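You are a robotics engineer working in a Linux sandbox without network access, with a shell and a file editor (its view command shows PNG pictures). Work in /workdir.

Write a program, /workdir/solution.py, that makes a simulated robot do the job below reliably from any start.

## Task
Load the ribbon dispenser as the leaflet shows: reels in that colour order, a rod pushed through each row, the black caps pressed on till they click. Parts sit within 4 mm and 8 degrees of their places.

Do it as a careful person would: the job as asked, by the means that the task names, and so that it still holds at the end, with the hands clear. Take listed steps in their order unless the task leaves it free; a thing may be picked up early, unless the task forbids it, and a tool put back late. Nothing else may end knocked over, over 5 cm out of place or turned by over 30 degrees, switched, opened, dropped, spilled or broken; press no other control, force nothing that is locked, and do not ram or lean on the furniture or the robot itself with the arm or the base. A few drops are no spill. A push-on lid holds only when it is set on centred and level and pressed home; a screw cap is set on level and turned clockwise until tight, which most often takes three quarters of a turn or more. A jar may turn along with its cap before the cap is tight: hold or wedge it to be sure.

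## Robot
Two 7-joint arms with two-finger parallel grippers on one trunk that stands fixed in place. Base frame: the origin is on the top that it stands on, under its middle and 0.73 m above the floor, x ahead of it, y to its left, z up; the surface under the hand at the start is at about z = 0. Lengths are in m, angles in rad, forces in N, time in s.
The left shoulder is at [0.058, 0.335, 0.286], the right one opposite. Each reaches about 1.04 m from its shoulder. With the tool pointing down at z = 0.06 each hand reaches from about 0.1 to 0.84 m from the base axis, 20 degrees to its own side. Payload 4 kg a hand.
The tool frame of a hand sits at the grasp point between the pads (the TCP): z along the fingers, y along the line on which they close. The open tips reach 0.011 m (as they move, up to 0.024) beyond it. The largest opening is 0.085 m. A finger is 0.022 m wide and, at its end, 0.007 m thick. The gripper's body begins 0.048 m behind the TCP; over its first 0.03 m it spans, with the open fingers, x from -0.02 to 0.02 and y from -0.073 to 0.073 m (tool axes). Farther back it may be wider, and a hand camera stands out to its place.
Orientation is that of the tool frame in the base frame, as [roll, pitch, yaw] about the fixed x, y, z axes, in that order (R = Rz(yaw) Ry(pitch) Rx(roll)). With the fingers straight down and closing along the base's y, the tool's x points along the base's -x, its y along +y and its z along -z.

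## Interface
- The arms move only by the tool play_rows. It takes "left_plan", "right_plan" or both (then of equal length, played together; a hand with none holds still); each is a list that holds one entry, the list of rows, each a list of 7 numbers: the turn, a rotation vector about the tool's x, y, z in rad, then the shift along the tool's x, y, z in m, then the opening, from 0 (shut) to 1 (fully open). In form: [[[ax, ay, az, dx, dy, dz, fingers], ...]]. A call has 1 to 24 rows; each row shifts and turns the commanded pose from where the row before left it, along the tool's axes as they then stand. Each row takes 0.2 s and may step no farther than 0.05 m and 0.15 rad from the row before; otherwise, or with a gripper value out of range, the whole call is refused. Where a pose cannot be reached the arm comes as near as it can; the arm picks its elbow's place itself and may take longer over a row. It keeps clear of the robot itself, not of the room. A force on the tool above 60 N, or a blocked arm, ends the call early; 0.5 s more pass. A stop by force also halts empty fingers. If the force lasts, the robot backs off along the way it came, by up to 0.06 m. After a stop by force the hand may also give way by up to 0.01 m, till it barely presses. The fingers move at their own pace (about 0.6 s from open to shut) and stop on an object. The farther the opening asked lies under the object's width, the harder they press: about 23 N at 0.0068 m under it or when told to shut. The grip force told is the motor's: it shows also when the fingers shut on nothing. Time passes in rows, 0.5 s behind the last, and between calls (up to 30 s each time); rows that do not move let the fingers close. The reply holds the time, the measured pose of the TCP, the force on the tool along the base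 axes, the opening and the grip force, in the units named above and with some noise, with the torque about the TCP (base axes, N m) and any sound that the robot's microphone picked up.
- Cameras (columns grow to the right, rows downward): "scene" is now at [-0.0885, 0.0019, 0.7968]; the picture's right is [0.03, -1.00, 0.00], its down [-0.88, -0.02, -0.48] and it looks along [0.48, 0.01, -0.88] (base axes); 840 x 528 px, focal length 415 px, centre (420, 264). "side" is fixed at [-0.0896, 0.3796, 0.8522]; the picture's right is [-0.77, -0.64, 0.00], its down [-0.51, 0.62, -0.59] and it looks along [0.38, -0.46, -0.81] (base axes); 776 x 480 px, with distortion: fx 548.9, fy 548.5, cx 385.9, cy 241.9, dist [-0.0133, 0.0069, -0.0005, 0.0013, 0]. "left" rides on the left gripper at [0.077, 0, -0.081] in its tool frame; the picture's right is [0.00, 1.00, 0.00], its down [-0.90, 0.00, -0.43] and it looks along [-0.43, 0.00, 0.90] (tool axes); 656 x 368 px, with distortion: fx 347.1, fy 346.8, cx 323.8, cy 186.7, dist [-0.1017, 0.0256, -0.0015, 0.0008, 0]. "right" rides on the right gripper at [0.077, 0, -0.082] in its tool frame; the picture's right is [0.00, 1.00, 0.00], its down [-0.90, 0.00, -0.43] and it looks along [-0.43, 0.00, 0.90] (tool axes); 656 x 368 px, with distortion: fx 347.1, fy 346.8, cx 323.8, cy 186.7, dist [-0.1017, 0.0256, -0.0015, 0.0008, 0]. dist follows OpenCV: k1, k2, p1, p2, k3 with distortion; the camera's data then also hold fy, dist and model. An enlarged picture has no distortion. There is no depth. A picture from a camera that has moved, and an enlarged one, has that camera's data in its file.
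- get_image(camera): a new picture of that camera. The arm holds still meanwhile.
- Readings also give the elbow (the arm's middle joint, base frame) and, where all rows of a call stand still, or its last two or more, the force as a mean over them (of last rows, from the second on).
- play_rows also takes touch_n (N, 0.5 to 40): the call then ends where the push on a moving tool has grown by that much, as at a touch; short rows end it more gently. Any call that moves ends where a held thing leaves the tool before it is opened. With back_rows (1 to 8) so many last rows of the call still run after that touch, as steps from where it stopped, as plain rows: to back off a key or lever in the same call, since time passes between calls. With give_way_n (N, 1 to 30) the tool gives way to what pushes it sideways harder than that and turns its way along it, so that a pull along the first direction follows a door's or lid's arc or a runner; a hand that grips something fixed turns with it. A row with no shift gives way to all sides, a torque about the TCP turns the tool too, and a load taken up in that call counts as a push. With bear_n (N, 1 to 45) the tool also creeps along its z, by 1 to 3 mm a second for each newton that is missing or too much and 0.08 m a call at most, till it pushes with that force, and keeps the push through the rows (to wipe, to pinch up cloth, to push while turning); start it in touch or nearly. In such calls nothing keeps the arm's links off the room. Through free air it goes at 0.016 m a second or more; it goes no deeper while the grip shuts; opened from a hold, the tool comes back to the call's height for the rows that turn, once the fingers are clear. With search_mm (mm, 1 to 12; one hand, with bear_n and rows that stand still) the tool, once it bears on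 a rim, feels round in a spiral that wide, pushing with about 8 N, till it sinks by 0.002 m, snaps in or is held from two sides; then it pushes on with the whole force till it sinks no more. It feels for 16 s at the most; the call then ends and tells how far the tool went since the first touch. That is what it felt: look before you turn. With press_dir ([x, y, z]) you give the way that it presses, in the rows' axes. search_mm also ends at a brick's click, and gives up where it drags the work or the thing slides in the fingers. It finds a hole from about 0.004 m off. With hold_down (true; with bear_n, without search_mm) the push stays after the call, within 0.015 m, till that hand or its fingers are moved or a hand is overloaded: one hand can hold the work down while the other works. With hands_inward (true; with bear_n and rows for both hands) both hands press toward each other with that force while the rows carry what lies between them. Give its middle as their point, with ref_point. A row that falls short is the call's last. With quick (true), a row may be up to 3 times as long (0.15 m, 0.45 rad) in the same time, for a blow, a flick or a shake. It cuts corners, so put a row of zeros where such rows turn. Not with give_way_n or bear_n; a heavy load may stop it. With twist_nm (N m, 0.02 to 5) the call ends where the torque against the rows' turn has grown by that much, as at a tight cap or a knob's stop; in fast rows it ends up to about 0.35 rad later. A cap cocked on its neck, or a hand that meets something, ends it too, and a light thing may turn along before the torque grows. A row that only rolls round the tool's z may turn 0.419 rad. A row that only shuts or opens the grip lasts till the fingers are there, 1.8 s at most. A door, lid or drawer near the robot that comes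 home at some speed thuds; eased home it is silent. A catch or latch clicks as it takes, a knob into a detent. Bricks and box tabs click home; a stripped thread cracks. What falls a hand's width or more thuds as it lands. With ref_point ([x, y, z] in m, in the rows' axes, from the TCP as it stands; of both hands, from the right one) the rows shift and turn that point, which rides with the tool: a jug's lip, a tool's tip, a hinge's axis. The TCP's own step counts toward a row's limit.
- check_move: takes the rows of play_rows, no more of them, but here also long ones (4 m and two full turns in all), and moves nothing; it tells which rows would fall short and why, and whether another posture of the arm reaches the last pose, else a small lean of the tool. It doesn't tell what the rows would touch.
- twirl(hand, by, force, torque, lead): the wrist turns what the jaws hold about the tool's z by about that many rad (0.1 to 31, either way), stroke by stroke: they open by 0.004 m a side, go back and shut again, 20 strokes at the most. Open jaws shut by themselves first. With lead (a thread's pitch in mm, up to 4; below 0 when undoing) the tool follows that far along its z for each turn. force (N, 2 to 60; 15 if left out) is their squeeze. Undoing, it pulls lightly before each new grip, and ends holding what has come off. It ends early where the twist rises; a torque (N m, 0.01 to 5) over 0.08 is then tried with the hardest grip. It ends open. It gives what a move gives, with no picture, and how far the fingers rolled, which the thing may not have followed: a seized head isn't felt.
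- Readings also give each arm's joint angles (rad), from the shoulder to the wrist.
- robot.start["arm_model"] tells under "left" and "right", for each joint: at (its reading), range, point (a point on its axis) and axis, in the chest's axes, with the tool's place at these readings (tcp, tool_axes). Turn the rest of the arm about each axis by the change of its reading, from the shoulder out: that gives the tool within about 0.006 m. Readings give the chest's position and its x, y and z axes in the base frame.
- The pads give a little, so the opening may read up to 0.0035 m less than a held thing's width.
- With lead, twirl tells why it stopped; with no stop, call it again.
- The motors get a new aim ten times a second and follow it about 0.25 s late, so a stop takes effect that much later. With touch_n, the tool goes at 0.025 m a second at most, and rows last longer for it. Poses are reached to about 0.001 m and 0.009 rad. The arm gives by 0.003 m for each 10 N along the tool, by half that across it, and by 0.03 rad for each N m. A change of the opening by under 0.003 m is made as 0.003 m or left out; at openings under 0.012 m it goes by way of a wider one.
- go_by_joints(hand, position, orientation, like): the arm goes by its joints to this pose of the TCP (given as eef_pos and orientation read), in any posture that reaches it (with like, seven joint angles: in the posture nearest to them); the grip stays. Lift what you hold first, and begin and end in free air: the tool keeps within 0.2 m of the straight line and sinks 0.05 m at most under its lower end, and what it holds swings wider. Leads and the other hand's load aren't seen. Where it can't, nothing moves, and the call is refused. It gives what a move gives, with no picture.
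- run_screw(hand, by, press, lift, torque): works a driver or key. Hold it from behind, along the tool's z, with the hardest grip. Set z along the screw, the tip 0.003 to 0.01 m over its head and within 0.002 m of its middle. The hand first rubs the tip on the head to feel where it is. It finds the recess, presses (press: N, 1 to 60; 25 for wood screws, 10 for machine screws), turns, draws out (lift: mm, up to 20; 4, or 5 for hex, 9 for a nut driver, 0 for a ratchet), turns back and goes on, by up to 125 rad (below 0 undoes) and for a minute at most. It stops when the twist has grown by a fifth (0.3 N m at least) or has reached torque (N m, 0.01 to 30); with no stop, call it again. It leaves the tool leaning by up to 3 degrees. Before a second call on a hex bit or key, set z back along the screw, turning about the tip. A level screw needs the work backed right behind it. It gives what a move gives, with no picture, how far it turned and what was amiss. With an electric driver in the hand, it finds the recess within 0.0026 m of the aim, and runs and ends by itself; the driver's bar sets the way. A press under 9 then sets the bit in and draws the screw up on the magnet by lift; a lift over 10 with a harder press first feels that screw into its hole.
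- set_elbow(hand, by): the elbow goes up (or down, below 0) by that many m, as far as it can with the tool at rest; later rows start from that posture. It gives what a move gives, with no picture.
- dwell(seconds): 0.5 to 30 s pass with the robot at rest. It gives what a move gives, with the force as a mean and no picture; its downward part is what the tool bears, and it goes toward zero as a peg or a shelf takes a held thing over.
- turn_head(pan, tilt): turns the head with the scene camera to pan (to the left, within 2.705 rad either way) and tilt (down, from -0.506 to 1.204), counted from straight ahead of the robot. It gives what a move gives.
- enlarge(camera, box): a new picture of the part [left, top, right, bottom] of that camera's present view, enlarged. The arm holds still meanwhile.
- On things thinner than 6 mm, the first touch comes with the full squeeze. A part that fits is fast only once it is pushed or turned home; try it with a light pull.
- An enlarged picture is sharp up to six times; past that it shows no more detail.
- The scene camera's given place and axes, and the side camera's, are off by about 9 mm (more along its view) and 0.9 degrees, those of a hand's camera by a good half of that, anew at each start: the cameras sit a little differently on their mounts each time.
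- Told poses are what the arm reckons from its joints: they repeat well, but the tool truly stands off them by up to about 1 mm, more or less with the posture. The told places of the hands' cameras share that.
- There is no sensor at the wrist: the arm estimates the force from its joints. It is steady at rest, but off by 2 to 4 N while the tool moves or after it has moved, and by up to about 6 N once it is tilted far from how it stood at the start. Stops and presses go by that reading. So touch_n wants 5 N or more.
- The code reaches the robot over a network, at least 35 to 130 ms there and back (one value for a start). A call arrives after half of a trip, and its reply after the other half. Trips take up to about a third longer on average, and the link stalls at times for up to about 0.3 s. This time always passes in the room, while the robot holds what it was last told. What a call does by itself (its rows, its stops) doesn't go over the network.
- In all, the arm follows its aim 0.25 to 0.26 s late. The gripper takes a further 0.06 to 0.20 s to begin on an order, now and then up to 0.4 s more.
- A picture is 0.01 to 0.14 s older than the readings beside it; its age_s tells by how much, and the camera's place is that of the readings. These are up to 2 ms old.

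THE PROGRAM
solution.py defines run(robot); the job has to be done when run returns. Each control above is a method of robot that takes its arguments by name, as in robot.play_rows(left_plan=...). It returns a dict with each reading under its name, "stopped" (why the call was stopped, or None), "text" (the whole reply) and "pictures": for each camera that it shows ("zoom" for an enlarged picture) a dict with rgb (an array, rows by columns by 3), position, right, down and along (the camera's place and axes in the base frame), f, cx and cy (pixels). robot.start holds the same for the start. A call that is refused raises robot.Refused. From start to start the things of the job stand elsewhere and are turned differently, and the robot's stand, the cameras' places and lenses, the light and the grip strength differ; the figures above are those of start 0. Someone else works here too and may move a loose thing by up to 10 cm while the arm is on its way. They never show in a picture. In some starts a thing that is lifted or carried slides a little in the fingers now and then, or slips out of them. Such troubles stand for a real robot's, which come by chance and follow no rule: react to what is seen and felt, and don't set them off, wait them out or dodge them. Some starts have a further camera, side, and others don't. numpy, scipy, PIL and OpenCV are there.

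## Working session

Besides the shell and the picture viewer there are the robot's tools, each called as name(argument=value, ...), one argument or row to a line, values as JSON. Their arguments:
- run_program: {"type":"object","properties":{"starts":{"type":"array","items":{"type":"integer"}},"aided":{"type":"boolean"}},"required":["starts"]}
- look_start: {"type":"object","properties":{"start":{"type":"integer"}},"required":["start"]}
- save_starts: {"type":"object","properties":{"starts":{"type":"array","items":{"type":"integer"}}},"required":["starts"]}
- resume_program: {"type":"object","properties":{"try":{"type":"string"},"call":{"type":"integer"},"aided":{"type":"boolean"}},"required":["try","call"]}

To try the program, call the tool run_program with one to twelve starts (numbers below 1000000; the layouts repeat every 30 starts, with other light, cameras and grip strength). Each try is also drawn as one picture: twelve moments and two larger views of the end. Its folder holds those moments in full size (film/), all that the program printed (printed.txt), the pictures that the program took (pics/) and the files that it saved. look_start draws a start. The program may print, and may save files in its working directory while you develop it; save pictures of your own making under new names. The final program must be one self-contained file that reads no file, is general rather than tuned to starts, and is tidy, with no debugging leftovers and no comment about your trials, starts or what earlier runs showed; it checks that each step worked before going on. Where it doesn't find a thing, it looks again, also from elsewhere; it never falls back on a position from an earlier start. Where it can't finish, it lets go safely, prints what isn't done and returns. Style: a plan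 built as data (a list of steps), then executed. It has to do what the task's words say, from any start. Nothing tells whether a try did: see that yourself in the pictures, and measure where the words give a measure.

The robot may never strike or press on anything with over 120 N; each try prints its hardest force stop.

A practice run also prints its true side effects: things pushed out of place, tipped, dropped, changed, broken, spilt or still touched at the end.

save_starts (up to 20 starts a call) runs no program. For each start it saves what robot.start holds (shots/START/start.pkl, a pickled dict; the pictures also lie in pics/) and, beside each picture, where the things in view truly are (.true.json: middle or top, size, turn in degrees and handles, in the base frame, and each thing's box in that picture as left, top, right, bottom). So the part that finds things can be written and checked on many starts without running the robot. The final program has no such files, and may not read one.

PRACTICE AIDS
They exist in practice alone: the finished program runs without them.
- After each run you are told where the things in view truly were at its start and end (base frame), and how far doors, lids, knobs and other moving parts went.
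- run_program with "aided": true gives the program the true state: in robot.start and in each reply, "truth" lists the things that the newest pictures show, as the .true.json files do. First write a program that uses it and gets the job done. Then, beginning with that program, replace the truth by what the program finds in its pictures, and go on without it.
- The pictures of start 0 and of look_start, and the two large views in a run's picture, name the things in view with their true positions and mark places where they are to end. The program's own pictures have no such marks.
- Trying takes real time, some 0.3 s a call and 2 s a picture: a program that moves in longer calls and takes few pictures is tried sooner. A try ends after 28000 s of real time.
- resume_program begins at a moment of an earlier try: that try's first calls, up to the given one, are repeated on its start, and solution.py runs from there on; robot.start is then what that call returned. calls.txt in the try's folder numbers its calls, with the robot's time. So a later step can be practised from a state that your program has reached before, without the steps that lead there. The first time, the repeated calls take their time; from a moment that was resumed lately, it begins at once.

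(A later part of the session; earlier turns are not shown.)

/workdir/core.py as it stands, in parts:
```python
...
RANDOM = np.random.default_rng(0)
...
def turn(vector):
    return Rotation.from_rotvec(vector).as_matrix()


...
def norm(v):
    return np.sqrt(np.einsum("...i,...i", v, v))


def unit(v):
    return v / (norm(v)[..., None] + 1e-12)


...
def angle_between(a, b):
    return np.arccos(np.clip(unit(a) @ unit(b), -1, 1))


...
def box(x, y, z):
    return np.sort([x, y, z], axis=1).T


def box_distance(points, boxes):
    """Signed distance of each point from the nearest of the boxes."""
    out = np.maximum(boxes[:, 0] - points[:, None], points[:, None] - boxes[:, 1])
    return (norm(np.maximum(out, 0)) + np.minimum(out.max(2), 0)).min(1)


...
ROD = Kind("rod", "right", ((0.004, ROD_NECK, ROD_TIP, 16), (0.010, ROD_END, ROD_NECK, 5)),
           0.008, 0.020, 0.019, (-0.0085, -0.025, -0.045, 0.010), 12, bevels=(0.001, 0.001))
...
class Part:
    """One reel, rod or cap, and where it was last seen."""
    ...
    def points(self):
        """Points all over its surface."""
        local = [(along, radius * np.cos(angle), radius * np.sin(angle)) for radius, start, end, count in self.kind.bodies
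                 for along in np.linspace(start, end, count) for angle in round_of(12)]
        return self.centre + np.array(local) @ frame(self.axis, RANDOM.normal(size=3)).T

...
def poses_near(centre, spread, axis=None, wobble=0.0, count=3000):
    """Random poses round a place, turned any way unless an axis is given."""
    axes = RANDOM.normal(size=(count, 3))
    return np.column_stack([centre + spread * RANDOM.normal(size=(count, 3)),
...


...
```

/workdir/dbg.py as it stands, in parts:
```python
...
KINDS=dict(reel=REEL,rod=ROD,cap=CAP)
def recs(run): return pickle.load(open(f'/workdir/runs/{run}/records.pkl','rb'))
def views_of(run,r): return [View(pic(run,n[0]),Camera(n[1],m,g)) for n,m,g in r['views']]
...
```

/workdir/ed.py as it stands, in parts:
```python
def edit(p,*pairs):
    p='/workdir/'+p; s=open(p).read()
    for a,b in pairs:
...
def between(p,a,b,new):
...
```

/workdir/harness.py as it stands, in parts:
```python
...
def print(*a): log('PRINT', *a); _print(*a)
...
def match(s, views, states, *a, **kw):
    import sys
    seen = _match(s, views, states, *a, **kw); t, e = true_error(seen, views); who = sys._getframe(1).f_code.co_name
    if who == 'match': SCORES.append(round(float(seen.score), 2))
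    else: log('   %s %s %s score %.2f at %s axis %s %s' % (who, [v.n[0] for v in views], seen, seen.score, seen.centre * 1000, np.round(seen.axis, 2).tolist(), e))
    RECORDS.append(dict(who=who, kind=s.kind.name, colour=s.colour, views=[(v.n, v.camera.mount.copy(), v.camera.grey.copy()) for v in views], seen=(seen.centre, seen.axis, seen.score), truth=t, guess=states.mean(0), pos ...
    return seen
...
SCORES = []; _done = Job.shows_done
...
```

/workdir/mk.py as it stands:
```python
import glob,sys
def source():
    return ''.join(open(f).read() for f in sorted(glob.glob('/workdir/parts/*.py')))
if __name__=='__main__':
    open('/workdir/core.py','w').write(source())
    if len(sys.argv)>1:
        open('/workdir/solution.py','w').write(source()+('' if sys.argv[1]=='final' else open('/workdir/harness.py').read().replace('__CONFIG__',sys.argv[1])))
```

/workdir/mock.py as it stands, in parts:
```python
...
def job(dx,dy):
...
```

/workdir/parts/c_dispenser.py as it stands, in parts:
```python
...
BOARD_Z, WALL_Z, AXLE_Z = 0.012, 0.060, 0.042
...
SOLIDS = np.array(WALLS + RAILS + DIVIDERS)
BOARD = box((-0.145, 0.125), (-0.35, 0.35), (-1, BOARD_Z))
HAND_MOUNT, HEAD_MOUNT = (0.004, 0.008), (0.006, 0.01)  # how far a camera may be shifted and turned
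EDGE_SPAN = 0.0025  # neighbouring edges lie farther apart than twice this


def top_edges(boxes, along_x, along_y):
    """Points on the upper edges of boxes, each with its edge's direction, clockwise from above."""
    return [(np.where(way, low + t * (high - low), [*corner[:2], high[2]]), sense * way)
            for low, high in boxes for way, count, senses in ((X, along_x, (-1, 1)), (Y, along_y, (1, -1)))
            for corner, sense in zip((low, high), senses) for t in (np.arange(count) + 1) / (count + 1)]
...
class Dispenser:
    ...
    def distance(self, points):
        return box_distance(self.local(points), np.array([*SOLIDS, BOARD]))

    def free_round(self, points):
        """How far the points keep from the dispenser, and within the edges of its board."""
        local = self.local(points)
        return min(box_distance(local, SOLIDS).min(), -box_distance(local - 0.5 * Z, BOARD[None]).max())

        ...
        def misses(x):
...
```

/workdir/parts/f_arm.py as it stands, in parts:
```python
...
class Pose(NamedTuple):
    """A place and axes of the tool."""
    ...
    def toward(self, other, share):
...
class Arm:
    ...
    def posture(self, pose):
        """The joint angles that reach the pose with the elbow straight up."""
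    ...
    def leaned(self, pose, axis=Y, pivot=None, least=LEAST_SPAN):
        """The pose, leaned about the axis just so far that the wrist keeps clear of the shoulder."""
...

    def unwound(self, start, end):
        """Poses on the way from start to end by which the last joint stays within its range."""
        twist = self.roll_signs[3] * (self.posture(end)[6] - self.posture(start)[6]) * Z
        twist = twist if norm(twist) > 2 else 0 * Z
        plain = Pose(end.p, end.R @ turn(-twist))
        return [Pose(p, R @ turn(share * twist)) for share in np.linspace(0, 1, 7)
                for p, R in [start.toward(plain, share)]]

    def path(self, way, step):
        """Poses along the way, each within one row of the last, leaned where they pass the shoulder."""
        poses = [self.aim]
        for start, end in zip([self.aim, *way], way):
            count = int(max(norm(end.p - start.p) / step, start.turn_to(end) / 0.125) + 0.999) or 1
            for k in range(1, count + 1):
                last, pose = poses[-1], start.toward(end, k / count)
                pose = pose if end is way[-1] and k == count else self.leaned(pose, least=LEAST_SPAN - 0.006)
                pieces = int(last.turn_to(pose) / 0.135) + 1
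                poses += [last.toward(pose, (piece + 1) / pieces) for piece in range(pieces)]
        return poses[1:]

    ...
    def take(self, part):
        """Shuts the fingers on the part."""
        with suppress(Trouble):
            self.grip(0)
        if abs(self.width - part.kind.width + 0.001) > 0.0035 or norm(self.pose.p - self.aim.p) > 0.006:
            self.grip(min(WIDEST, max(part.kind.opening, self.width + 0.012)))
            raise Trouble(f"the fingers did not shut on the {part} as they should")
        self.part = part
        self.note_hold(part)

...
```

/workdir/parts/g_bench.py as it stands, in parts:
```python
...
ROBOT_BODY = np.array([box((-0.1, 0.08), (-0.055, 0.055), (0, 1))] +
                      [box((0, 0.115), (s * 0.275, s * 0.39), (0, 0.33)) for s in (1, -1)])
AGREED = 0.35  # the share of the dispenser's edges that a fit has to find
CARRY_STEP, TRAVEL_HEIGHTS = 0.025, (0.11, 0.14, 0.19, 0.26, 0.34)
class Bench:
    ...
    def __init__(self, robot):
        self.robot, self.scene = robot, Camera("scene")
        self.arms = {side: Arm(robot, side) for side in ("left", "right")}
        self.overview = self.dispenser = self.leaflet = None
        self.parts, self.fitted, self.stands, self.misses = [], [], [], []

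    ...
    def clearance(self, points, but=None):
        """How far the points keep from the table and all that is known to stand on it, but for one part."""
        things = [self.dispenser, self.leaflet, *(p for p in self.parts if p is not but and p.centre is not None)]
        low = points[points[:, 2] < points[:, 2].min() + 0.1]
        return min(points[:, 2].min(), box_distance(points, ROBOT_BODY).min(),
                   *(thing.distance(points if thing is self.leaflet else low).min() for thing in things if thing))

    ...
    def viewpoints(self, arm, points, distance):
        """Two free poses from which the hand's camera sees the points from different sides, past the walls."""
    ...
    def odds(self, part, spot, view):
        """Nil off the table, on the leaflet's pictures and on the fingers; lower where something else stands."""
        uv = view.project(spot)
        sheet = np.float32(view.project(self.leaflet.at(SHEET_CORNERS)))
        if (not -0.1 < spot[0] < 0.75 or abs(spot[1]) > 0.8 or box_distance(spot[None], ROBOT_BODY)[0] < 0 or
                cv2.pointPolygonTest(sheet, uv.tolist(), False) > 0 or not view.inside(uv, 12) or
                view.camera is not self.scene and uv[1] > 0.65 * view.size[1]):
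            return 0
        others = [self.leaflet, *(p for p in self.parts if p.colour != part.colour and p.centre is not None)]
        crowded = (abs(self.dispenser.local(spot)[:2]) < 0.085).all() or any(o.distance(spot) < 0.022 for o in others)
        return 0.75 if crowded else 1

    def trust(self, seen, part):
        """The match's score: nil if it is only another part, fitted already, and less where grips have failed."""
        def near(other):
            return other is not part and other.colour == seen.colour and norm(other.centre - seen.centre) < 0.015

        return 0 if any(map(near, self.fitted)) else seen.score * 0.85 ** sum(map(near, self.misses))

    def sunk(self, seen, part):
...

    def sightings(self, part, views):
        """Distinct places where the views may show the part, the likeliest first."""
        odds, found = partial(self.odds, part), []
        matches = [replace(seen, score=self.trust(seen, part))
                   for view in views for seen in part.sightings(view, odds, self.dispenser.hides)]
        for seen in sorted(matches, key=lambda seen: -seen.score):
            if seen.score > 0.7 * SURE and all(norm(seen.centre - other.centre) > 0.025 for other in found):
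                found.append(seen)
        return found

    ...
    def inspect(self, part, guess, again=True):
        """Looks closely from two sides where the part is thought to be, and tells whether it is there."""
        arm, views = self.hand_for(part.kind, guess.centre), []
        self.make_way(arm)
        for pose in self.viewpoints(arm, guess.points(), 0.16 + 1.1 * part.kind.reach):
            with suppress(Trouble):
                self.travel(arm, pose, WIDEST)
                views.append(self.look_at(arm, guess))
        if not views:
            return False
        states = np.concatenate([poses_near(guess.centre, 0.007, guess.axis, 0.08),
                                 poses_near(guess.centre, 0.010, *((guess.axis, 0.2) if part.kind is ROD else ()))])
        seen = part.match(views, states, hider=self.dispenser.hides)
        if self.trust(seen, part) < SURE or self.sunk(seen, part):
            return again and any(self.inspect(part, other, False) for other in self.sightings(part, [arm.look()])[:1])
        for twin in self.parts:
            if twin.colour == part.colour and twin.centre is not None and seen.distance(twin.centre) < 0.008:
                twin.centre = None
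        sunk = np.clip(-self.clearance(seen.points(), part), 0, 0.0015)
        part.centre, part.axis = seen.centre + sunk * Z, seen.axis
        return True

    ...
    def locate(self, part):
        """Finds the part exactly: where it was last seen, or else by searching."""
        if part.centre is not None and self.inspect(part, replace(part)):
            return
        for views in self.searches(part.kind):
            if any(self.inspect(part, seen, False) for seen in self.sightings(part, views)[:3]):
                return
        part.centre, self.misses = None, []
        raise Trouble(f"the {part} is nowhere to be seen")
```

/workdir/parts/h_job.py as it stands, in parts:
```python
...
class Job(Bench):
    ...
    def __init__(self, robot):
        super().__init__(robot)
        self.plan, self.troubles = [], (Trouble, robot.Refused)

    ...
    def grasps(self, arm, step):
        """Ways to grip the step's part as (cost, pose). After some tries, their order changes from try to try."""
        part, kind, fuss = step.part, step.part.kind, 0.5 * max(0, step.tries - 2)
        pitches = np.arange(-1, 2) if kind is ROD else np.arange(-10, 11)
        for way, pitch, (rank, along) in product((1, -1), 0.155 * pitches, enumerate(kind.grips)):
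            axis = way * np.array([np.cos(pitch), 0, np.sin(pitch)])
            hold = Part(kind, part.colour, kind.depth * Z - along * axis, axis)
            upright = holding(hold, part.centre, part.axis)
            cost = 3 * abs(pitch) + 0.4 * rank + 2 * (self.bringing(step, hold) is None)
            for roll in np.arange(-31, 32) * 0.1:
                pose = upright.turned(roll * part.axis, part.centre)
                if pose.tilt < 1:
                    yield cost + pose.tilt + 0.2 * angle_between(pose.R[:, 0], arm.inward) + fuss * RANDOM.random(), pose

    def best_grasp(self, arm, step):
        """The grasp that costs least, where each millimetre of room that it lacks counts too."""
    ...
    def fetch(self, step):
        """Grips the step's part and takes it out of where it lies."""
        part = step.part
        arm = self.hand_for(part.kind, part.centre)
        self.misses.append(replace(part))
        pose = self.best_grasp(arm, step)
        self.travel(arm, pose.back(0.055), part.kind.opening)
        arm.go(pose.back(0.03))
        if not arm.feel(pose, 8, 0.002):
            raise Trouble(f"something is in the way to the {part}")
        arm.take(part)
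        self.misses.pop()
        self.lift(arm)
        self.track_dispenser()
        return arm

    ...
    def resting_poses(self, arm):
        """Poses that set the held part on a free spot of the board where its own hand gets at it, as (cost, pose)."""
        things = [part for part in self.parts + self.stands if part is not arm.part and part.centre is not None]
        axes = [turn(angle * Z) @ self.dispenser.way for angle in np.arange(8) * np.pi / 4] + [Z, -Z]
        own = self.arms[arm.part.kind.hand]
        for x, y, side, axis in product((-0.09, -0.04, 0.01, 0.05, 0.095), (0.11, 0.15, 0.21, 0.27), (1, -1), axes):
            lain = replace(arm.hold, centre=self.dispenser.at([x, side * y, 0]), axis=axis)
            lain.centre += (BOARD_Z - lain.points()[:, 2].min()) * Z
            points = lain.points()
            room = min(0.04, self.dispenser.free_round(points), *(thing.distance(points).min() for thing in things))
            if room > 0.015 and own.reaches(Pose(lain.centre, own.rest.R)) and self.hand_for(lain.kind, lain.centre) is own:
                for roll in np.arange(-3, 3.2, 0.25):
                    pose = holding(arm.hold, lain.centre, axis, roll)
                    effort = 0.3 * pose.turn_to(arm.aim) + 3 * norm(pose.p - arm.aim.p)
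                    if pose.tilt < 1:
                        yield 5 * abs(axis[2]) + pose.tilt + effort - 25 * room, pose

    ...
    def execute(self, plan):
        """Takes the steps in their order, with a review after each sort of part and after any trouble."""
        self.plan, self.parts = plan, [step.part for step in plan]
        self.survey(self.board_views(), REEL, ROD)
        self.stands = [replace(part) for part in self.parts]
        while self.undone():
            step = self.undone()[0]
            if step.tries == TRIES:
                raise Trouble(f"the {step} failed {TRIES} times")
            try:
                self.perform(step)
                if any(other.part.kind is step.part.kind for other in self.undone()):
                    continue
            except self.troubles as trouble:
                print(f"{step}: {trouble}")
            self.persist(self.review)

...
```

```bash
cd /workdir && cat > e1.py <<'E'
from ed import *
edit('parts/c_dispenser.py',
('''BOARD = box((-0.145, 0.125), (-0.35, 0.35), (-1, BOARD_Z))
''','''BOARD = box((-0.145, 0.125), (-0.35, 0.35), (-1, BOARD_Z))
# The board's cradles for reels, caps and rods are pairs of rails: middles, distances from them, spans and top.
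CRADLES = [box((x + s * near, x + s * far), span, (BOARD_Z, top)) for middles, (near, far), spans, top in (
    ((-0.0435, 0.0515), (0.019, 0.027), [(0.143, 0.333)], 0.0215),
    ((-0.113,), (0.0075, 0.0115), [(0.115, 0.133), (0.169, 0.187)], 0.0155),
    ((-0.0825, -0.124), (0.0045, 0.0085), [(-0.156, -0.146), (-0.25, -0.24)], 0.027))
    for x, s, span in product(middles, (1, -1), spans)]
ON_BOARD = np.array([*SOLIDS, *CRADLES])
'''),
('np.array([*SOLIDS, BOARD]))','np.array([*ON_BOARD, BOARD]))'),
('''"""How far the points keep from the dispenser, and within the edges of its board."""''',
 '''"""How far the points keep from the dispenser and the cradles, and within the edges of the board."""'''),
('min(box_distance(local, SOLIDS).min(),','min(box_distance(local, ON_BOARD).min(),'))
between('parts/f_arm.py','    def unwound(','    def path(','''    def unwound(self, start, end):
        """Poses from start to end, turning the long way round if that keeps the last joint within its range."""
        def way(twist):
            plain = Pose(end.p, end.R @ turn(-twist * Z))
            return [Pose(p, R @ turn(share * twist * Z)) for share in np.linspace(0, 1, 9)
                    for p, R in [start.toward(plain, share)]]

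        def strain(poses):
            return max(2.8, *abs(np.unwrap([self.posture(self.leaned(pose))[6] for pose in poses])))

        return min(map(way, (0, 3, -3)), key=strain)

''')
edit('parts/g_bench.py',
('''AGREED = 0.35''','''WORKSPACE = box((-0.12, 0.68), (-0.62, 0.62), (-1, 1))[None]  # beyond it there may be walls
AGREED = 0.35'''),
('self.parts, self.fitted, self.stands, self.misses = [], [], [], []','self.parts, self.fitted, self.misses = [], [], []'),
('''        return min(points[:, 2].min(), box_distance(points, ROBOT_BODY).min(),
''','''        return min(points[:, 2].min(), box_distance(points, ROBOT_BODY).min(), -box_distance(points, WORKSPACE).max(),
'''),
('''        """Nil off the table, on the leaflet's pictures and on the fingers; lower where something else stands."""''',
 '''        """Nil out of reach, on the leaflet's pictures and on the fingers; lower where something else stands."""'''),
('''(not -0.1 < spot[0] < 0.75 or abs(spot[1]) > 0.8 or box_distance(spot[None], ROBOT_BODY)[0] < 0 or''',
 '''(box_distance(spot[None], WORKSPACE)[0] > -0.05 or box_distance(spot[None], ROBOT_BODY)[0] < 0 or'''),
('''        return 0 if any(map(near, self.fitted)) else seen.score * 0.85 ** sum(map(near, self.misses))
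''','''        return 0 if any(map(near, self.fitted)) else seen.score * (0.7 + 0.3 * 0.6 ** sum(map(near, self.misses)))
'''),
('''    def sightings(self, part, views):''','''    def fallen(self, seen, part):
        """The match as it would lie had it dropped straight down."""
        for _ in range(6):
            seen = replace(seen, centre=seen.centre - max(0, self.clearance(seen.points(), part)) * Z)
        return seen

    def closest_match(self, part, guess, views):
        """The part as close views show it near the guess. A match in mid-air is tried again from below."""
        def match(near):
            wide = (near.axis, 0.2) if part.kind is ROD else ()
            states = [poses_near(near.centre, 0.007, near.axis, 0.08), poses_near(near.centre, 0.010, *wide)]
            return part.match(views, np.concatenate(states), hider=self.dispenser.hides)

        seen = match(guess)
        fallen = self.fallen(seen, part)
        return seen if norm(fallen.centre - seen.centre) < 0.005 else max(seen, match(fallen), key=lambda m: m.score)

    def sightings(self, part, views):'''),
('''        for pose in self.viewpoints(arm, guess.points(), 0.16 + 1.1 * part.kind.reach):
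            with suppress(Trouble):
                self.travel''','''        with suppress(Trouble):
            for pose in self.viewpoints(arm, guess.points(), 0.16 + 1.1 * part.kind.reach):
                self.travel'''),
('''        states = np.concatenate([poses_near(guess.centre, 0.007, guess.axis, 0.08),
                                 poses_near(guess.centre, 0.010, *((guess.axis, 0.2) if part.kind is ROD else ()))])
        seen = part.match(views, states, hider=self.dispenser.hides)
''','''        seen = self.closest_match(part, guess, views)
'''),
('self.inspect(part, replace(part)):\n','self.inspect(part, self.fallen(part, part)):\n'),
)
edit('parts/h_job.py',
('self.plan, self.troubles = [], (Trouble, robot.Refused)','self.plan, self.failed_grasps, self.troubles = [], [], (Trouble, robot.Refused)'),
('''"""Ways to grip the step's part as (cost, pose). After some tries, their order changes from try to try."""
        part, kind, fuss = step.part, step.part.kind, 0.5 * max(0, step.tries - 2)''',
 '''"""Ways to grip the step's part as (cost, pose). Those like one that has failed cost more."""
        part, kind = step.part, step.part.kind'''),
('''                    yield cost + pose.tilt + 0.2 * angle_between(pose.R[:, 0], arm.inward) + fuss * RANDOM.random(), pose
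''','''                    failures = sum((abs((pose.R * other.R).sum(0)) > 0.9).all() for other in self.failed_grasps)
                    yield cost + pose.tilt + 0.2 * angle_between(pose.R[:, 0], arm.inward) + 0.4 * failures, pose
'''),
('''        pose = self.best_grasp(arm, step)
''','''        pose = self.best_grasp(arm, step)
        self.failed_grasps.append(pose)
'''),
('''        self.misses.pop()
''','''        self.misses.pop()
        self.failed_grasps.clear()
'''),
('in self.parts + self.stands if','in self.parts if'),
('        self.stands = [replace(part) for part in self.parts]\n',''))
edit('harness.py',("    if who == 'match': SCORES","    if who == 'match' and sys._getframe(2).f_code.co_name == 'closest_match': who = 'inspect'\n    if who == 'match': SCORES"))
E
python3 e1.py && python3 mk.py && python3 t24.py | awk 'NR<3 || NR%5==0' && cat > t26.py <<'E'
from mock import *
for run in ('029_start2','029_start3'):
  for r in recs(run):
    if r['who']=='inspect' and r['truth'] and abs(r['seen'][0][2]-r['truth']['centre'][2])>0.006 and norm((r['seen'][0]-r['truth']['centre'])[:2])<0.02:
        b=job(*r['place'][:2]); b.dispenser.place=r['place']; p=Part(KINDS[r['kind']],r['colour'],r['guess'][:3],unit(r['guess'][3:]))
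        vs=views_of(run,r); s=b.closest_match(p,b.fallen(p,p),vs)
        print(run,r['views'][0][0],p,'%.2f'%r['seen'][2],(r['seen'][0]-r['truth']['centre'])*1000,'->','%.2f'%s.score,(s.centre-r['truth']['centre'])*1000)
E
python3 t26.py; python3 t21.py | cut -c1-200
```

```text
from [260.2 171.2 104.4] [0.67, 0.26, 0.0, 2.39, -0.0, 0.49, 1.5]
to [261.7 183.9  40.8] [[0.3, 0.93, -0.2], [0.73, -0.36, -0.58], [-0.61, 0.03, -0.79]] [-0.12, 0.73, 0.0, 2.46, -1.17, 0.64, 0.12] 0.6600997351046529
2 [261. 174. 110.] [0.61, 0.24, 0.0, 2.39, -0.09, 0.51, 1.42] True 0.287
7 [263.  180.9 110. ] [0.46, 0.25, 0.0, 2.41, -0.3, 0.51, 1.24] True 0.282
12 [264.9 187.9 110. ] [0.3, 0.27, 0.0, 2.42, -0.48, 0.55, 1.04] True 0.279
17 [266.9 194.9 110. ] [0.15, 0.3, 0.0, 2.42, -0.61, 0.61, 0.78] True 0.279
22 [268.9 201.8 110. ] [0.01, 0.36, 0.0, 2.41, -0.7, 0.69, 0.47] True 0.281
27 [270.8 208.8 110. ] [-0.12, 0.42, 0.0, 2.4, -0.75, 0.76, 0.12] True 0.285
32 [272.8 215.7 110. ] [-0.23, 0.49, 0.0, 2.38, -0.77, 0.83, -0.27] True 0.291
029_start2 (71, 'left') orange reel 0.32 [  1.8 -10.   19. ] -> 0.62 [ 0.3 -0.3 -0.6]
029_start2 (216, 'left') green reel 0.44 [-1.8 -0.8 20.1] -> 0.61 [ 0.3  0.2 -0.7]
029_start3 (88, 'left') red reel 0.46 [ 1.3 -4.7 20.1] -> 0.61 [-0.1 -0.2 -0.5]
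029_start3 (252, 'right') wood rod 0.41 [-6.5 -5.3 33.8] -> 0.69 [ 0.2  0.5 -0.5]
029_start3 (266, 'right') wood rod 0.43 [-4.1 -1.2 17.8] -> 0.44 [-3.2 -2.  14.3]
0.285 -0.02 red reel of the far row 0.4s tilt 0.00 [ 0.  0. 13.] [1.0, 0.0, 0.0] True 2 | lay [-40. 110.] [-0. -1.  0.] 0.00 0.6s | lay [  10. -150.] [-0. -1. -0.] 0.82 0.5s 2
0.285 -0.02 pink reel of the near row 0.4s tilt 0.00 [ 0.  0. 13.] [1.0, 0.0, 0.0] True 2 | lay [ 50. 110.] [-0. -1.  0.] 0.00 0.5s | lay [  50. -150.] [-0. -1. -0.] 0.82 0.5s 2
0.285 -0.02 wood rod of the far row 0.1s tilt 0.30 [ 8.5 -0.  19. ] [1.0, 0.0, -0.0] True 2 | lay [  10. -210.] [ 0.  1. -0.] 0.00 1.3s 2
0.285 -0.02 black cap of the far row 0.3s tilt 0.11 [ 5. -0. 20.] [1.0, 0.0, 0.0] True 2 | lay [ 10. 110.] [-0. -1.  0.] 0.00 0.8s | lay [ 10. 110.] [-0. -0. -1.] 0.79 1.2s 2
0.285 -0.02 black cap of the near row 0.6s tilt 0.15 [ 4.9 -0.  19.2] [0.99, 0.0, -0.15] True 2 | lay [-40. 110.] [-0. -1.  0.] 0.16 1.0s | lay [ 95. 110.] [ 0. -0. -1.] 0.79 1.2s 2
0.335 0.08 red reel of the far row 0.3s tilt 0.00 [ 0.  0. 13.] [1.0, 0.0, 0.0] True 2 | lay [-40. 110.] [-0. -1.  0.] 0.00 0.8s | lay [ 50. 110.] [-0. -1. -0.] 0.82 1.0s 2
0.335 0.08 pink reel of the near row 0.3s tilt 0.00 [ 0.  0. 13.] [1.0, 0.0, 0.0] True 2 | lay [ 50. 110.] [-0. -1.  0.] 0.00 0.6s | lay [ 50. 110.] [-0. -1. -0.] 0.82 0.8s 2
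0.335 0.08 wood rod of the far row 0.1s tilt 0.02 [ 8.5  0.  19. ] [1.0, 0.0, 0.0] True 2 | lay [  10. -210.] [ 0.  1. -0.] 0.00 1.3s 2
0.335 0.08 black cap of the far row 0.5s tilt 0.20 [ 5. -0. 20.] [1.0, 0.0, 0.0] True 2 | lay [ 10. 110.] [-0. -1. -0.] 0.00 1.4s | lay [ 10. 110.] [-0. -0. -1.] 0.79 1.8s 2
0.335 0.08 black cap of the near row 0.7s tilt 0.30 [ 5. -0. 20.] [1.0, -0.0, 0.0] True 2 | lay [-40. 110.] [-0. -1.  0.] 0.00 1.3s | lay [ 95. 110.] [ 0. -0. -1.] 0.79 2.0s 2
0.285 -0.12 red reel of the far row 0.3s tilt 0.00 [ 0.  0. 13.] [1.0, 0.0, 0.0] True 2 | lay [-40. 110.] [-0. -1.  0.] 0.00 0.3s | lay [ 50. 110.] [-0. -1. -0.] 0.82 0.4s 2
0.285 -0.12 pink reel of the near row 0.3s tilt 0.00 [ 0.  0. 13.] [1.0, 0.0, 0.0] True 2 | lay [ 50. 110.] [-0. -1.  0.] 0.00 0.3s | lay [ 50. 110.] [-0. -1. -0.] 0.82 0.3s 2
0.285 -0.12 wood rod of the far row 0.1s tilt 0.40 [ 8.5 -0.  19. ] [1.0, 0.0, 0.0] True 2 | lay [  50. -210.] [0. 1. 0.] 0.00 1.1s 2
0.285 -0.12 black cap of the far row 0.4s tilt 0.04 [ 5.  0. 20.] [1.0, 0.0, 0.0] True 2 | lay [ 10. 110.] [-0. -1. -0.] 0.00 0.7s | lay [ 10. 110.] [-0. -0. -1.] 0.79 0.8s 2
0.285 -0.12 black cap of the near row 0.3s tilt 0.04 [ 5.  0. 20.] [1.0, 0.0, 0.0] True 2 | lay [-40. 110.] [-0. -1. -0.] 0.00 0.6s | lay [ 95. 110.] [ 0. -0. -1.] 0.79 0.7s 2
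0.335 -0.12 red reel of the far row 0.4s tilt 0.00 [ 0.  0. 13.] [1.0, 0.0, 0.0] True 2 | lay [-40. 110.] [-0. -1.  0.] 0.00 0.4s | lay [ 50. 110.] [-0. -1. -0.] 0.82 0.4s 2
0.335 -0.12 pink reel of the near row 0.3s tilt 0.00 [ 0.  0. 13.] [1.0, 0.0, 0.0] True 2 | lay [ 50. 110.] [-0. -1.  0.] 0.00 0.3s | lay [ 50. 110.] [-0. -1. -0.] 0.82 0.3s 2
0.335 -0.12 wood rod of the far row 0.1s tilt 0.20 [ 8.5  0.  19. ] [1.0, -0.0, 0.0] True 2 | lay [  10. -210.] [0. 1. 0.] 0.00 1.1s 2
0.335 -0.12 black cap of the far row 0.4s tilt 0.04 [ 5.  0. 20.] [1.0, 0.0, 0.0] True 2 | lay [ 10. 110.] [-0. -1. -0.] 0.00 0.6s | lay [ 10. 110.] [-0. -0. -1.] 0.79 1.1s 2
0.335 -0.12 black cap of the near row 0.3s tilt 0.04 [ 5.  0. 20.] [1.0, 0.0, 0.0] True 2 | lay [-40. 110.] [-0. -1. -0.] 0.00 0.6s | lay [ 10. 110.] [ 0.  0. -1.] 0.79 0.7s 2
```

```bash
cd /workdir && python3 mk.py '{}'
```

```text
(no output)
```

run_program(
  starts=[1006,2001,3023,4045,5019,6027,7030,8012],
  aided=true,
)

```text
start 1006: the program ran to its end; ended at 549 s after 310 calls; force stops 0; side effects: none; picture: runs/030_start1006/film.png
truly, at the start (base frame, m): green ribbon reel middle [0.242, 0.296, 0.036], turned 0.0 degrees; teal ribbon reel middle [0.337, 0.14, 0.036], turned 0.0 degrees; blue ribbon reel middle [0.242, 0.192, 0.036], turned 0.0 degrees; purple ribbon reel middle [0.337, 0.244, 0.036], turned 0.0 degrees; wooden rod middle [0.203, -0.238, 0.027], turned -157.0 degrees; pink ribbon reel middle [0.242, 0.244, 0.036], turned 0.0 degrees; red ribbon reel middle [0.337, 0.296, 0.036], turned 0.0 degrees; orange ribbon reel middle [0.242, 0.14, 0.036], turned 0.0 degrees; yellow ribbon reel middle [0.337, 0.192, 0.036], turned 0.0 degrees; wooden rod middle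 [0.161, -0.238, 0.027], turned -157.0 degrees; black end cap middle [0.172, 0.104, 0.022], turned 0.0 degrees; black end cap middle [0.172, 0.159, 0.022], turned 0.0 degrees; ribbon leaflet middle [0.551, -0.022, 0.133], turned -91.0 degrees; ribbon dispenser middle [0.285, -0.02, 0.036], turned -90.0 degrees; ribbon work board middle [0.275, -0.02, 0.013], turned -90.0 degrees
truly, at the end (base frame, m): green ribbon reel middle [0.245, 0.029, 0.042], turned -179.0 degrees; teal ribbon reel middle [0.246, -0.003, 0.042], turned 0.0 degrees; blue ribbon reel middle [0.246, -0.035, 0.042], turned -180.0 degrees; purple ribbon reel middle [0.246, -0.067, 0.042], turned 0.0 degrees; wooden rod middle [0.325, -0.024, 0.041], turned -180.0 degrees; pink ribbon reel middle [0.325, 0.028, 0.042], turned -180.0 degrees; red ribbon reel middle [0.326, -0.003, 0.042], turned 0.0 degrees; orange ribbon reel middle [0.326, -0.035, 0.042], turned 0.0 degrees; yellow ribbon reel middle [0.327, -0.067, 0.042], turned 0.0 degrees; wooden rod middle [0.245, -0.025, 0.041], turned -180.0 degrees; black end cap middle [0.245, 0.064, 0.041], turned 1.0 degrees; black end cap middle [0.325, 0.064, 0.041], turned 0.0 degrees
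Done: the dispenser is loaded.

start 2001: the program ran to its end; ended at 549 s after 307 calls; force stops 0; side effects: none; picture: runs/030_start2001/film.png
truly, at the start (base frame, m): green ribbon reel middle [0.292, 0.346, 0.036], turned 0.0 degrees; teal ribbon reel middle [0.387, 0.19, 0.036], turned 0.0 degrees; blue ribbon reel middle [0.292, 0.242, 0.036], turned 0.0 degrees; purple ribbon reel middle [0.387, 0.294, 0.036], turned 0.0 degrees; wooden rod middle [0.253, -0.188, 0.027], turned -157.0 degrees; pink ribbon reel middle [0.292, 0.294, 0.036], turned 0.0 degrees; red ribbon reel middle [0.387, 0.346, 0.036], turned 0.0 degrees; orange ribbon reel middle [0.292, 0.19, 0.036], turned 0.0 degrees; yellow ribbon reel middle [0.387, 0.242, 0.036], turned 0.0 degrees; wooden rod middle [0.211, -0.188, 0.027], turned -157.0 degrees; black end cap middle [0.222, 0.154, 0.022], turned 0.0 degrees; black end cap middle [0.222, 0.209, 0.022], turned 0.0 degrees; ribbon dispenser middle [0.335, 0.03, 0.036], turned -90.0 degrees; ribbon leaflet middle [0.582, -0.038, 0.133], turned -91.0 degrees; ribbon work board middle [0.325, 0.03, 0.013], turned -90.0 degrees
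truly, at the end (base frame, m): green ribbon reel middle [0.296, 0.078, 0.042], turned 0.0 degrees; teal ribbon reel middle [0.295, 0.047, 0.042], turned 0.0 degrees; blue ribbon reel middle [0.296, 0.015, 0.042], turned 0.0 degrees; purple ribbon reel middle [0.295, -0.017, 0.042], turned 0.0 degrees; wooden rod middle [0.374, 0.025, 0.041], turned 180.0 degrees; pink ribbon reel middle [0.373, 0.078, 0.042], turned -179.0 degrees; red ribbon reel middle [0.375, 0.047, 0.042], turned 0.0 degrees; orange ribbon reel middle [0.375, 0.015, 0.042], turned 0.0 degrees; yellow ribbon reel middle [0.375, -0.017, 0.042], turned 0.0 degrees; wooden rod middle [0.295, 0.025, 0.041], turned 180.0 degrees; black end cap middle [0.374, 0.114, 0.041], turned 0.0 degrees; black end cap middle [0.295, 0.114, 0.041], turned 2.0 degrees
Done: the dispenser is loaded.

start 3023: the program ran to its end; ended at 559 s after 311 calls; force stops 0; side effects: none; picture: runs/030_start3023/film.png
truly, at the start (base frame, m): green ribbon reel middle [0.292, 0.346, 0.036], turned 0.0 degrees; teal ribbon reel middle [0.387, 0.19, 0.036], turned 0.0 degrees; blue ribbon reel middle [0.292, 0.242, 0.036], turned 0.0 degrees; purple ribbon reel middle [0.387, 0.294, 0.036], turned 0.0 degrees; wooden rod middle [0.253, -0.188, 0.027], turned -157.0 degrees; pink ribbon reel middle [0.292, 0.294, 0.036], turned 0.0 degrees; red ribbon reel middle [0.387, 0.346, 0.036], turned 0.0 degrees; orange ribbon reel middle [0.292, 0.19, 0.036], turned 0.0 degrees; yellow ribbon reel middle [0.387, 0.242, 0.036], turned 0.0 degrees; wooden rod middle [0.211, -0.188, 0.027], turned -157.0 degrees; black end cap middle [0.222, 0.154, 0.022], turned 0.0 degrees; black end cap middle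 [0.222, 0.209, 0.022], turned 0.0 degrees; ribbon dispenser middle [0.335, 0.03, 0.036], turned -90.0 degrees; ribbon work board middle [0.325, 0.03, 0.013], turned -90.0 degrees; ribbon leaflet middle [0.594, 0.04, 0.133], turned -92.0 degrees
truly, at the end (base frame, m): green ribbon reel middle [0.294, 0.078, 0.042], turned -180.0 degrees; teal ribbon reel middle [0.295, 0.046, 0.042], turned 0.0 degrees; blue ribbon reel middle [0.295, 0.015, 0.042], turned 0.0 degrees; purple ribbon reel middle [0.295, -0.017, 0.042], turned 0.0 degrees; wooden rod middle [0.375, 0.025, 0.041], turned -180.0 degrees; pink ribbon reel middle [0.374, 0.078, 0.042], turned -180.0 degrees; red ribbon reel middle [0.375, 0.046, 0.042], turned 0.0 degrees; orange ribbon reel middle [0.374, 0.014, 0.042], turned 0.0 degrees; yellow ribbon reel middle [0.375, -0.017, 0.042], turned 0.0 degrees; wooden rod middle [0.295, 0.024, 0.041], turned -180.0 degrees; black end cap middle [0.294, 0.113, 0.041], turned 0.0 degrees; black end cap middle [0.374, 0.114, 0.041], turned 0.0 degrees
Done: the dispenser is loaded.

start 4045: the program ran to its end; ended at 571 s after 309 calls; force stops 0; side effects: none; picture: runs/030_start4045/film.png
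truly, at the start (base frame, m): green ribbon reel middle [0.242, 0.246, 0.036], turned 0.0 degrees; teal ribbon reel middle [0.337, 0.09, 0.036], turned 0.0 degrees; blue ribbon reel middle [0.242, 0.142, 0.036], turned 0.0 degrees; purple ribbon reel middle [0.337, 0.194, 0.036], turned 0.0 degrees; wooden rod middle [0.203, -0.288, 0.027], turned -157.0 degrees; pink ribbon reel middle [0.242, 0.194, 0.036], turned 0.0 degrees; red ribbon reel middle [0.337, 0.246, 0.036], turned 0.0 degrees; orange ribbon reel middle [0.242, 0.09, 0.036], turned 0.0 degrees; yellow ribbon reel middle [0.337, 0.142, 0.036], turned 0.0 degrees; wooden rod middle [0.161, -0.288, 0.027], turned -157.0 degrees; black end cap middle [0.172, 0.054, 0.022], turned 0.0 degrees; black end cap middle [0.172, 0.109, 0.022], turned 0.0 degrees; ribbon leaflet middle [0.538, -0.145, 0.133], turned -86.0 degrees; ribbon dispenser middle [0.285, -0.07, 0.036], turned -90.0 degrees; ribbon work board middle [0.275, -0.07, 0.013], turned -90.0 degrees
truly, at the end (base frame, m): green ribbon reel middle [0.244, -0.021, 0.042], turned -180.0 degrees; teal ribbon reel middle [0.245, -0.053, 0.042], turned 0.0 degrees; blue ribbon reel middle [0.244, -0.085, 0.042], turned 0.0 degrees; purple ribbon reel middle [0.244, -0.117, 0.042], turned 0.0 degrees; wooden rod middle [0.325, -0.075, 0.041], turned -180.0 degrees; pink ribbon reel middle [0.325, -0.021, 0.042], turned 0.0 degrees; red ribbon reel middle [0.324, -0.053, 0.042], turned 0.0 degrees; orange ribbon reel middle [0.324, -0.085, 0.042], turned 0.0 degrees; yellow ribbon reel middle [0.324, -0.117, 0.042], turned 0.0 degrees; wooden rod middle [0.244, -0.075, 0.041], turned -180.0 degrees; black end cap middle [0.244, 0.014, 0.041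], turned 0.0 degrees; black end cap middle [0.324, 0.014, 0.041], turned 1.0 degrees; ribbon leaflet middle [0.538, -0.145, 0.133], turned -86.0 degrees
Done: the dispenser is loaded.

start 5019: the program ran to its end; ended at 561 s after 311 calls; force stops 0; side effects: none; picture: runs/030_start5019/film.png
truly, at the start (base frame, m): green ribbon reel middle [0.292, 0.296, 0.036], turned 0.0 degrees; teal ribbon reel middle [0.387, 0.14, 0.036], turned 0.0 degrees; blue ribbon reel middle [0.292, 0.192, 0.036], turned 0.0 degrees; purple ribbon reel middle [0.387, 0.244, 0.036], turned 0.0 degrees; wooden rod middle [0.253, -0.238, 0.027], turned -157.0 degrees; pink ribbon reel middle [0.292, 0.244, 0.036], turned 0.0 degrees; red ribbon reel middle [0.387, 0.296, 0.036], turned 0.0 degrees; orange ribbon reel middle [0.292, 0.14, 0.036], turned 0.0 degrees; yellow ribbon reel middle [0.387, 0.192, 0.036], turned 0.0 degrees; wooden rod middle [0.211, -0.238, 0.027], turned -157.0 degrees; black end cap middle [0.222, 0.104, 0.022], turned 0.0 degrees; black end cap middle [0.222, 0.159, 0.022], turned 0.0 degrees; ribbon leaflet middle [0.584, -0.005, 0.133], turned -92.0 degrees; ribbon dispenser middle [0.335, -0.02, 0.036], turned -90.0 degrees; ribbon work board middle [0.325, -0.02, 0.013], turned -90.0 degrees
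truly, at the end (base frame, m): green ribbon reel middle [0.294, 0.029, 0.042], turned -180.0 degrees; teal ribbon reel middle [0.296, -0.003, 0.042], turned 0.0 degrees; blue ribbon reel middle [0.296, -0.035, 0.042], turned 0.0 degrees; purple ribbon reel middle [0.296, -0.067, 0.042], turned 0.0 degrees; wooden rod middle [0.375, -0.025, 0.041], turned 180.0 degrees; pink ribbon reel middle [0.376, 0.028, 0.042], turned 0.0 degrees; red ribbon reel middle [0.376, -0.003, 0.042], turned 0.0 degrees; orange ribbon reel middle [0.376, -0.035, 0.042], turned 0.0 degrees; yellow ribbon reel middle [0.376, -0.067, 0.042], turned 0.0 degrees; wooden rod middle [0.295, -0.025, 0.041], turned -180.0 degrees; black end cap middle [0.295, 0.064, 0.041], turned 0.0 degrees; black end cap middle [0.375, 0.064, 0.041], turned 0.0 degrees
Done: the dispenser is loaded.

start 6027: the program ran to its end; ended at 554 s after 316 calls; force stops 0; side effects: none; picture: runs/030_start6027/film.png
truly, at the start (base frame, m): green ribbon reel middle [0.242, 0.246, 0.036], turned 0.0 degrees; teal ribbon reel middle [0.337, 0.09, 0.036], turned 0.0 degrees; blue ribbon reel middle [0.242, 0.142, 0.036], turned 0.0 degrees; purple ribbon reel middle [0.337, 0.194, 0.036], turned 0.0 degrees; wooden rod middle [0.203, -0.288, 0.027], turned -157.0 degrees; pink ribbon reel middle [0.242, 0.194, 0.036], turned 0.0 degrees; red ribbon reel middle [0.337, 0.246, 0.036], turned 0.0 degrees; orange ribbon reel middle [0.242, 0.09, 0.036], turned 0.0 degrees; yellow ribbon reel middle [0.337, 0.142, 0.036], turned 0.0 degrees; wooden rod middle [0.161, -0.288, 0.027], turned -157.0 degrees; black end cap middle [0.172, 0.054, 0.022], turned 0.0 degrees; black end cap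 middle [0.172, 0.109, 0.022], turned 0.0 degrees; ribbon leaflet middle [0.546, -0.057, 0.133], turned -93.0 degrees; ribbon dispenser middle [0.285, -0.07, 0.036], turned -90.0 degrees; ribbon work board middle [0.275, -0.07, 0.013], turned -90.0 degrees
truly, at the end (base frame, m): green ribbon reel middle [0.246, -0.022, 0.042], turned 0.0 degrees; teal ribbon reel middle [0.246, -0.053, 0.042], turned 0.0 degrees; blue ribbon reel middle [0.245, -0.085, 0.042], turned 0.0 degrees; purple ribbon reel middle [0.246, -0.117, 0.042], turned 0.0 degrees; wooden rod middle [0.325, -0.075, 0.041], turned -180.0 degrees; pink ribbon reel middle [0.326, -0.021, 0.042], turned 0.0 degrees; red ribbon reel middle [0.325, -0.053, 0.042], turned 0.0 degrees; orange ribbon reel middle [0.325, -0.085, 0.042], turned 0.0 degrees; yellow ribbon reel middle [0.326, -0.117, 0.042], turned 0.0 degrees; wooden rod middle [0.245, -0.075, 0.041], turned -180.0 degrees; black end cap middle [0.245, 0.014, 0.041], turned 0.0 degrees; black end cap middle [0.325, 0.014, 0.041], turned 0.0 degrees
Done: the dispenser is loaded.

start 7030: the program ran to its end; ended at 538 s after 341 calls; force stops 0; side effects: none; picture: runs/030_start7030/film.png
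truly, at the start (base frame, m): green ribbon reel middle [0.292, 0.196, 0.036], turned 0.0 degrees; teal ribbon reel middle [0.387, 0.04, 0.036], turned 0.0 degrees; blue ribbon reel middle [0.292, 0.092, 0.036], turned 0.0 degrees; purple ribbon reel middle [0.387, 0.144, 0.036], turned 0.0 degrees; wooden rod middle [0.253, -0.337, 0.027], turned -157.0 degrees; pink ribbon reel middle [0.292, 0.144, 0.036], turned 0.0 degrees; red ribbon reel middle [0.387, 0.196, 0.036], turned 0.0 degrees; orange ribbon reel middle [0.292, 0.04, 0.036], turned 0.0 degrees; yellow ribbon reel middle [0.387, 0.092, 0.036], turned 0.0 degrees; wooden rod middle [0.211, -0.338, 0.027], turned -157.0 degrees; black end cap middle [0.222, 0.004, 0.022], turned 0.0 degrees; black end cap middle [0.222, 0.059, 0.022], turned 0.0 degrees; ribbon dispenser middle [0.335, -0.12, 0.036], turned -90.0 degrees; ribbon leaflet middle [0.598, -0.057, 0.133], turned -85.0 degrees; ribbon work board middle [0.325, -0.12, 0.013], turned -90.0 degrees
truly, at the end (base frame, m): green ribbon reel middle [0.292, 0.196, 0.036], turned 0.0 degrees; teal ribbon reel middle [0.387, 0.04, 0.036], turned 0.0 degrees; blue ribbon reel middle [0.292, 0.092, 0.036], turned 0.0 degrees; purple ribbon reel middle [0.237, 0.636, 0.004], turned -107.0 degrees; wooden rod middle [0.253, -0.338, 0.027], turned -165.0 degrees; pink ribbon reel middle [0.374, -0.073, 0.042], turned 0.0 degrees; red ribbon reel middle [0.374, -0.105, 0.042], turned 0.0 degrees; orange ribbon reel middle [0.375, -0.137, 0.042], turned 0.0 degrees; yellow ribbon reel middle [0.376, -0.168, 0.042], turned 0.0 degrees; wooden rod middle [0.211, -0.338, 0.027], turned -165.0 degrees; black end cap middle [0.222, 0.004, 0.022], turned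 0.0 degrees; black end cap middle [0.222, 0.059, 0.022], turned 0.0 degrees; ribbon dispenser middle [0.335, -0.12, 0.036], turned -90.0 degrees
purple reel of the near row: the purple reel slipped out of the fingers
purple reel of the near row: the purple reel is nowhere to be seen
purple reel of the near row: the purple reel is nowhere to be seen
purple reel of the near row: the purple reel is nowhere to be seen
purple reel of the near row: the purple reel is nowhere to be seen
purple reel of the near row: the purple reel is nowhere to be seen
purple reel of the near row: the purple reel is nowhere to be seen
purple reel of the near row: the purple reel is nowhere to be seen
Stopped: the purple reel of the near row failed 8 times
Not done: purple reel of the near row, blue reel of the near row, teal reel of the near row, green reel of the near row, wood rod of the far row, wood rod of the near row, black cap of the far row, black cap of the near row

start 8012: the program ran to its end; ended at 564 s after 313 calls; force stops 0; side effects: none; picture: runs/030_start8012/film.png
truly, at the start (base frame, m): green ribbon reel middle [0.242, 0.296, 0.036], turned 0.0 degrees; teal ribbon reel middle [0.337, 0.14, 0.036], turned 0.0 degrees; blue ribbon reel middle [0.242, 0.192, 0.036], turned 0.0 degrees; purple ribbon reel middle [0.337, 0.244, 0.036], turned 0.0 degrees; wooden rod middle [0.203, -0.238, 0.027], turned -157.0 degrees; pink ribbon reel middle [0.242, 0.244, 0.036], turned 0.0 degrees; red ribbon reel middle [0.337, 0.296, 0.036], turned 0.0 degrees; orange ribbon reel middle [0.242, 0.14, 0.036], turned 0.0 degrees; yellow ribbon reel middle [0.337, 0.192, 0.036], turned 0.0 degrees; wooden rod middle [0.161, -0.238, 0.027], turned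 -157.0 degrees; black end cap middle [0.172, 0.104, 0.022], turned 0.0 degrees; black end cap middle [0.172, 0.159, 0.022], turned 0.0 degrees; ribbon leaflet middle [0.558, 0.0, 0.133], turned -89.0 degrees; ribbon dispenser middle [0.285, -0.02, 0.036], turned -90.0 degrees; ribbon work board middle [0.275, -0.02, 0.013], turned -90.0 degrees
truly, at the end (base frame, m): green ribbon reel middle [0.244, 0.029, 0.042], turned -180.0 degrees; teal ribbon reel middle [0.245, -0.003, 0.042], turned 0.0 degrees; blue ribbon reel middle [0.245, -0.035, 0.042], turned -180.0 degrees; purple ribbon reel middle [0.246, -0.066, 0.042], turned 0.0 degrees; wooden rod middle [0.325, -0.026, 0.041], turned -180.0 degrees; pink ribbon reel middle [0.324, 0.029, 0.042], turned -180.0 degrees; red ribbon reel middle [0.325, -0.003, 0.042], turned 0.0 degrees; orange ribbon reel middle [0.325, -0.035, 0.042], turned 0.0 degrees; yellow ribbon reel middle [0.326, -0.066, 0.042], turned 0.0 degrees; wooden rod middle [0.245, -0.024, 0.041], turned -180.0 degrees; black end cap middle [0.245, 0.064, 0.041], turned 0.0 degrees; black end cap middle [0.325, 0.063, 0.041], turned 0.0 degrees
Done: the dispenser is loaded.
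```

```bash
cd /workdir && python3 rep.py 030; awk '/STEP purple reel of the near row try 1/,/try 3/' runs/030_start7030/log.txt | grep -v 'shows_done\|   fit' | cut -c1-220 | head -30
```

```text
030_start1006 insp 63-69 56-65 67-68 hold 56-64 42-42 56-56 done 41 45 - F0 feelF0 fit 70 83 86 81 snap 18.6 21.5 calls 310 t 549.1 real 553
030_start2001 insp 60-68 63-63 60-71 hold 55-66 35-38 50-53 done 41 52 - F0 feelF0 fit 53 14 68 77 snap 19.6 20.0 calls 307 t 549.0 real 485
030_start3023 insp 56-71 59-61 60-64 hold 63-69 41-41 53-55 done 39 52 - F0 feelF0 fit 47 75 85 76 snap 19.7 20.4 calls 311 t 558.6 real 535
030_start4045 insp 61-70 60-63 63-69 hold 57-65 32-33 52-60 done 40 46 - F0 feelF0 fit 74 83 84 85 snap 16.0 16.0 calls 309 t 570.4 real 578
     STRAIGHTEN call 224 right [-1.49, 0.4, -1.73, 1.67, 0.39, 1.54, 1.31]
030_start5019 insp 59-69 63-64 66-68 hold 56-68 37-38 54-56 done 42 50 - F0 feelF0 fit 51 82 84 83 snap 18.4 19.5 calls 311 t 561.1 real 552
030_start6027 insp 61-68 59-60 61-63 hold 59-65 33-34 56-61 done 39 43 - F0 feelF1 fit 79 73 81 87 snap 18.4 17.6 calls 316 t 554.3 real 556
     STRAIGHTEN call 230 right [-1.49, 0.41, -1.74, 1.67, 0.4, 1.55, 1.3]
030_start7030 insp 31-64 - - hold 53-61 - - done 43 - - F0 feelF0 fit 74 71 78 77 snap calls 341 t 537.8 real 483
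     call 116 heard thud stopped stopped in row 13 (left hand): the held thing left the tool; the commanded pose is now the measured one
     STRAIGHTEN call 117 left [0.29, -0.02, -0.01, 1.89, -0.0, 1.26, 1.27]
030_start8012 insp 59-70 62-63 59-61 hold 55-67 38-41 49-51 done 41 44 - F0 feelF0 fit 34 81 79 76 snap 20.2 20.4 calls 313 t 563.7 real 593
STEP purple reel of the near row try 1 call 103 t 180.5 real 174 cpu 29
   inspect [105, 107] purple reel score 0.59 at [384.9 143.4  34.3] axis [-0.0, -1.0, 0.01] err [-2.1 -0.6 -1.7] true yaw 0.0 tilt 90
   feel left 110 calls 1 True [0.7 0.2 0.7] F [ 1.8 -1.5 -0.3] w 65.9
   TROUBLE call 114 the purple reel slipped out of the fingers goal [ 293.  -168.7  110.4] off [ 0.5  0.1 -0. ] joints [1.02, 0.76, -0.2, 1.4, 0.16, 0.99, 0.33] [] F [ 1.1 -0.8 -0.5]
PRINT purple reel of the near row: the purple reel slipped out of the fingers
   call 116 heard thud stopped stopped in row 13 (left hand): the held thing left the tool; the commanded pose is now the measured one
   STRAIGHTEN call 117 left [0.29, -0.02, -0.01, 1.89, -0.0, 1.26, 1.27]
STEP purple reel of the near row try 2 call 119 t 209.8 real 197 cpu 34
   inspect [121, 124] purple reel score 0.31 at [ 293.8 -169.9   38.3] axis [-0.04, -0.99, -0.15] err [  56.8 -805.9   34.3] true yaw -107.0 tilt 90
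   sightings [125] purple reel
   sightings [128, 129] purple reel
   sightings [128, 129] blue reel 0.64[292  93  28]
   sightings [128, 129] teal reel 0.67[389  40  28] 0.32[ 260 -108   28] 0.29[ 263 -151   28]
   sightings [128, 129] green reel 0.66[293 198  28]
   sightings [128, 129] purple reel
   sightings [130, 131, 132, 133, 134, 135] purple reel
   sightings [137] purple reel
   sightings [139] purple reel
   sightings [141] purple reel
   sightings [143] purple reel
   sightings [145] purple reel
   sightings [147] purple reel
   sightings [151] purple reel
   sightings [153] purple reel
PRINT purple reel of the near row: the purple reel is nowhere to be seen
STEP purple reel of the near row try 3 call 157 t 270.6 real 246 cpu 44
```

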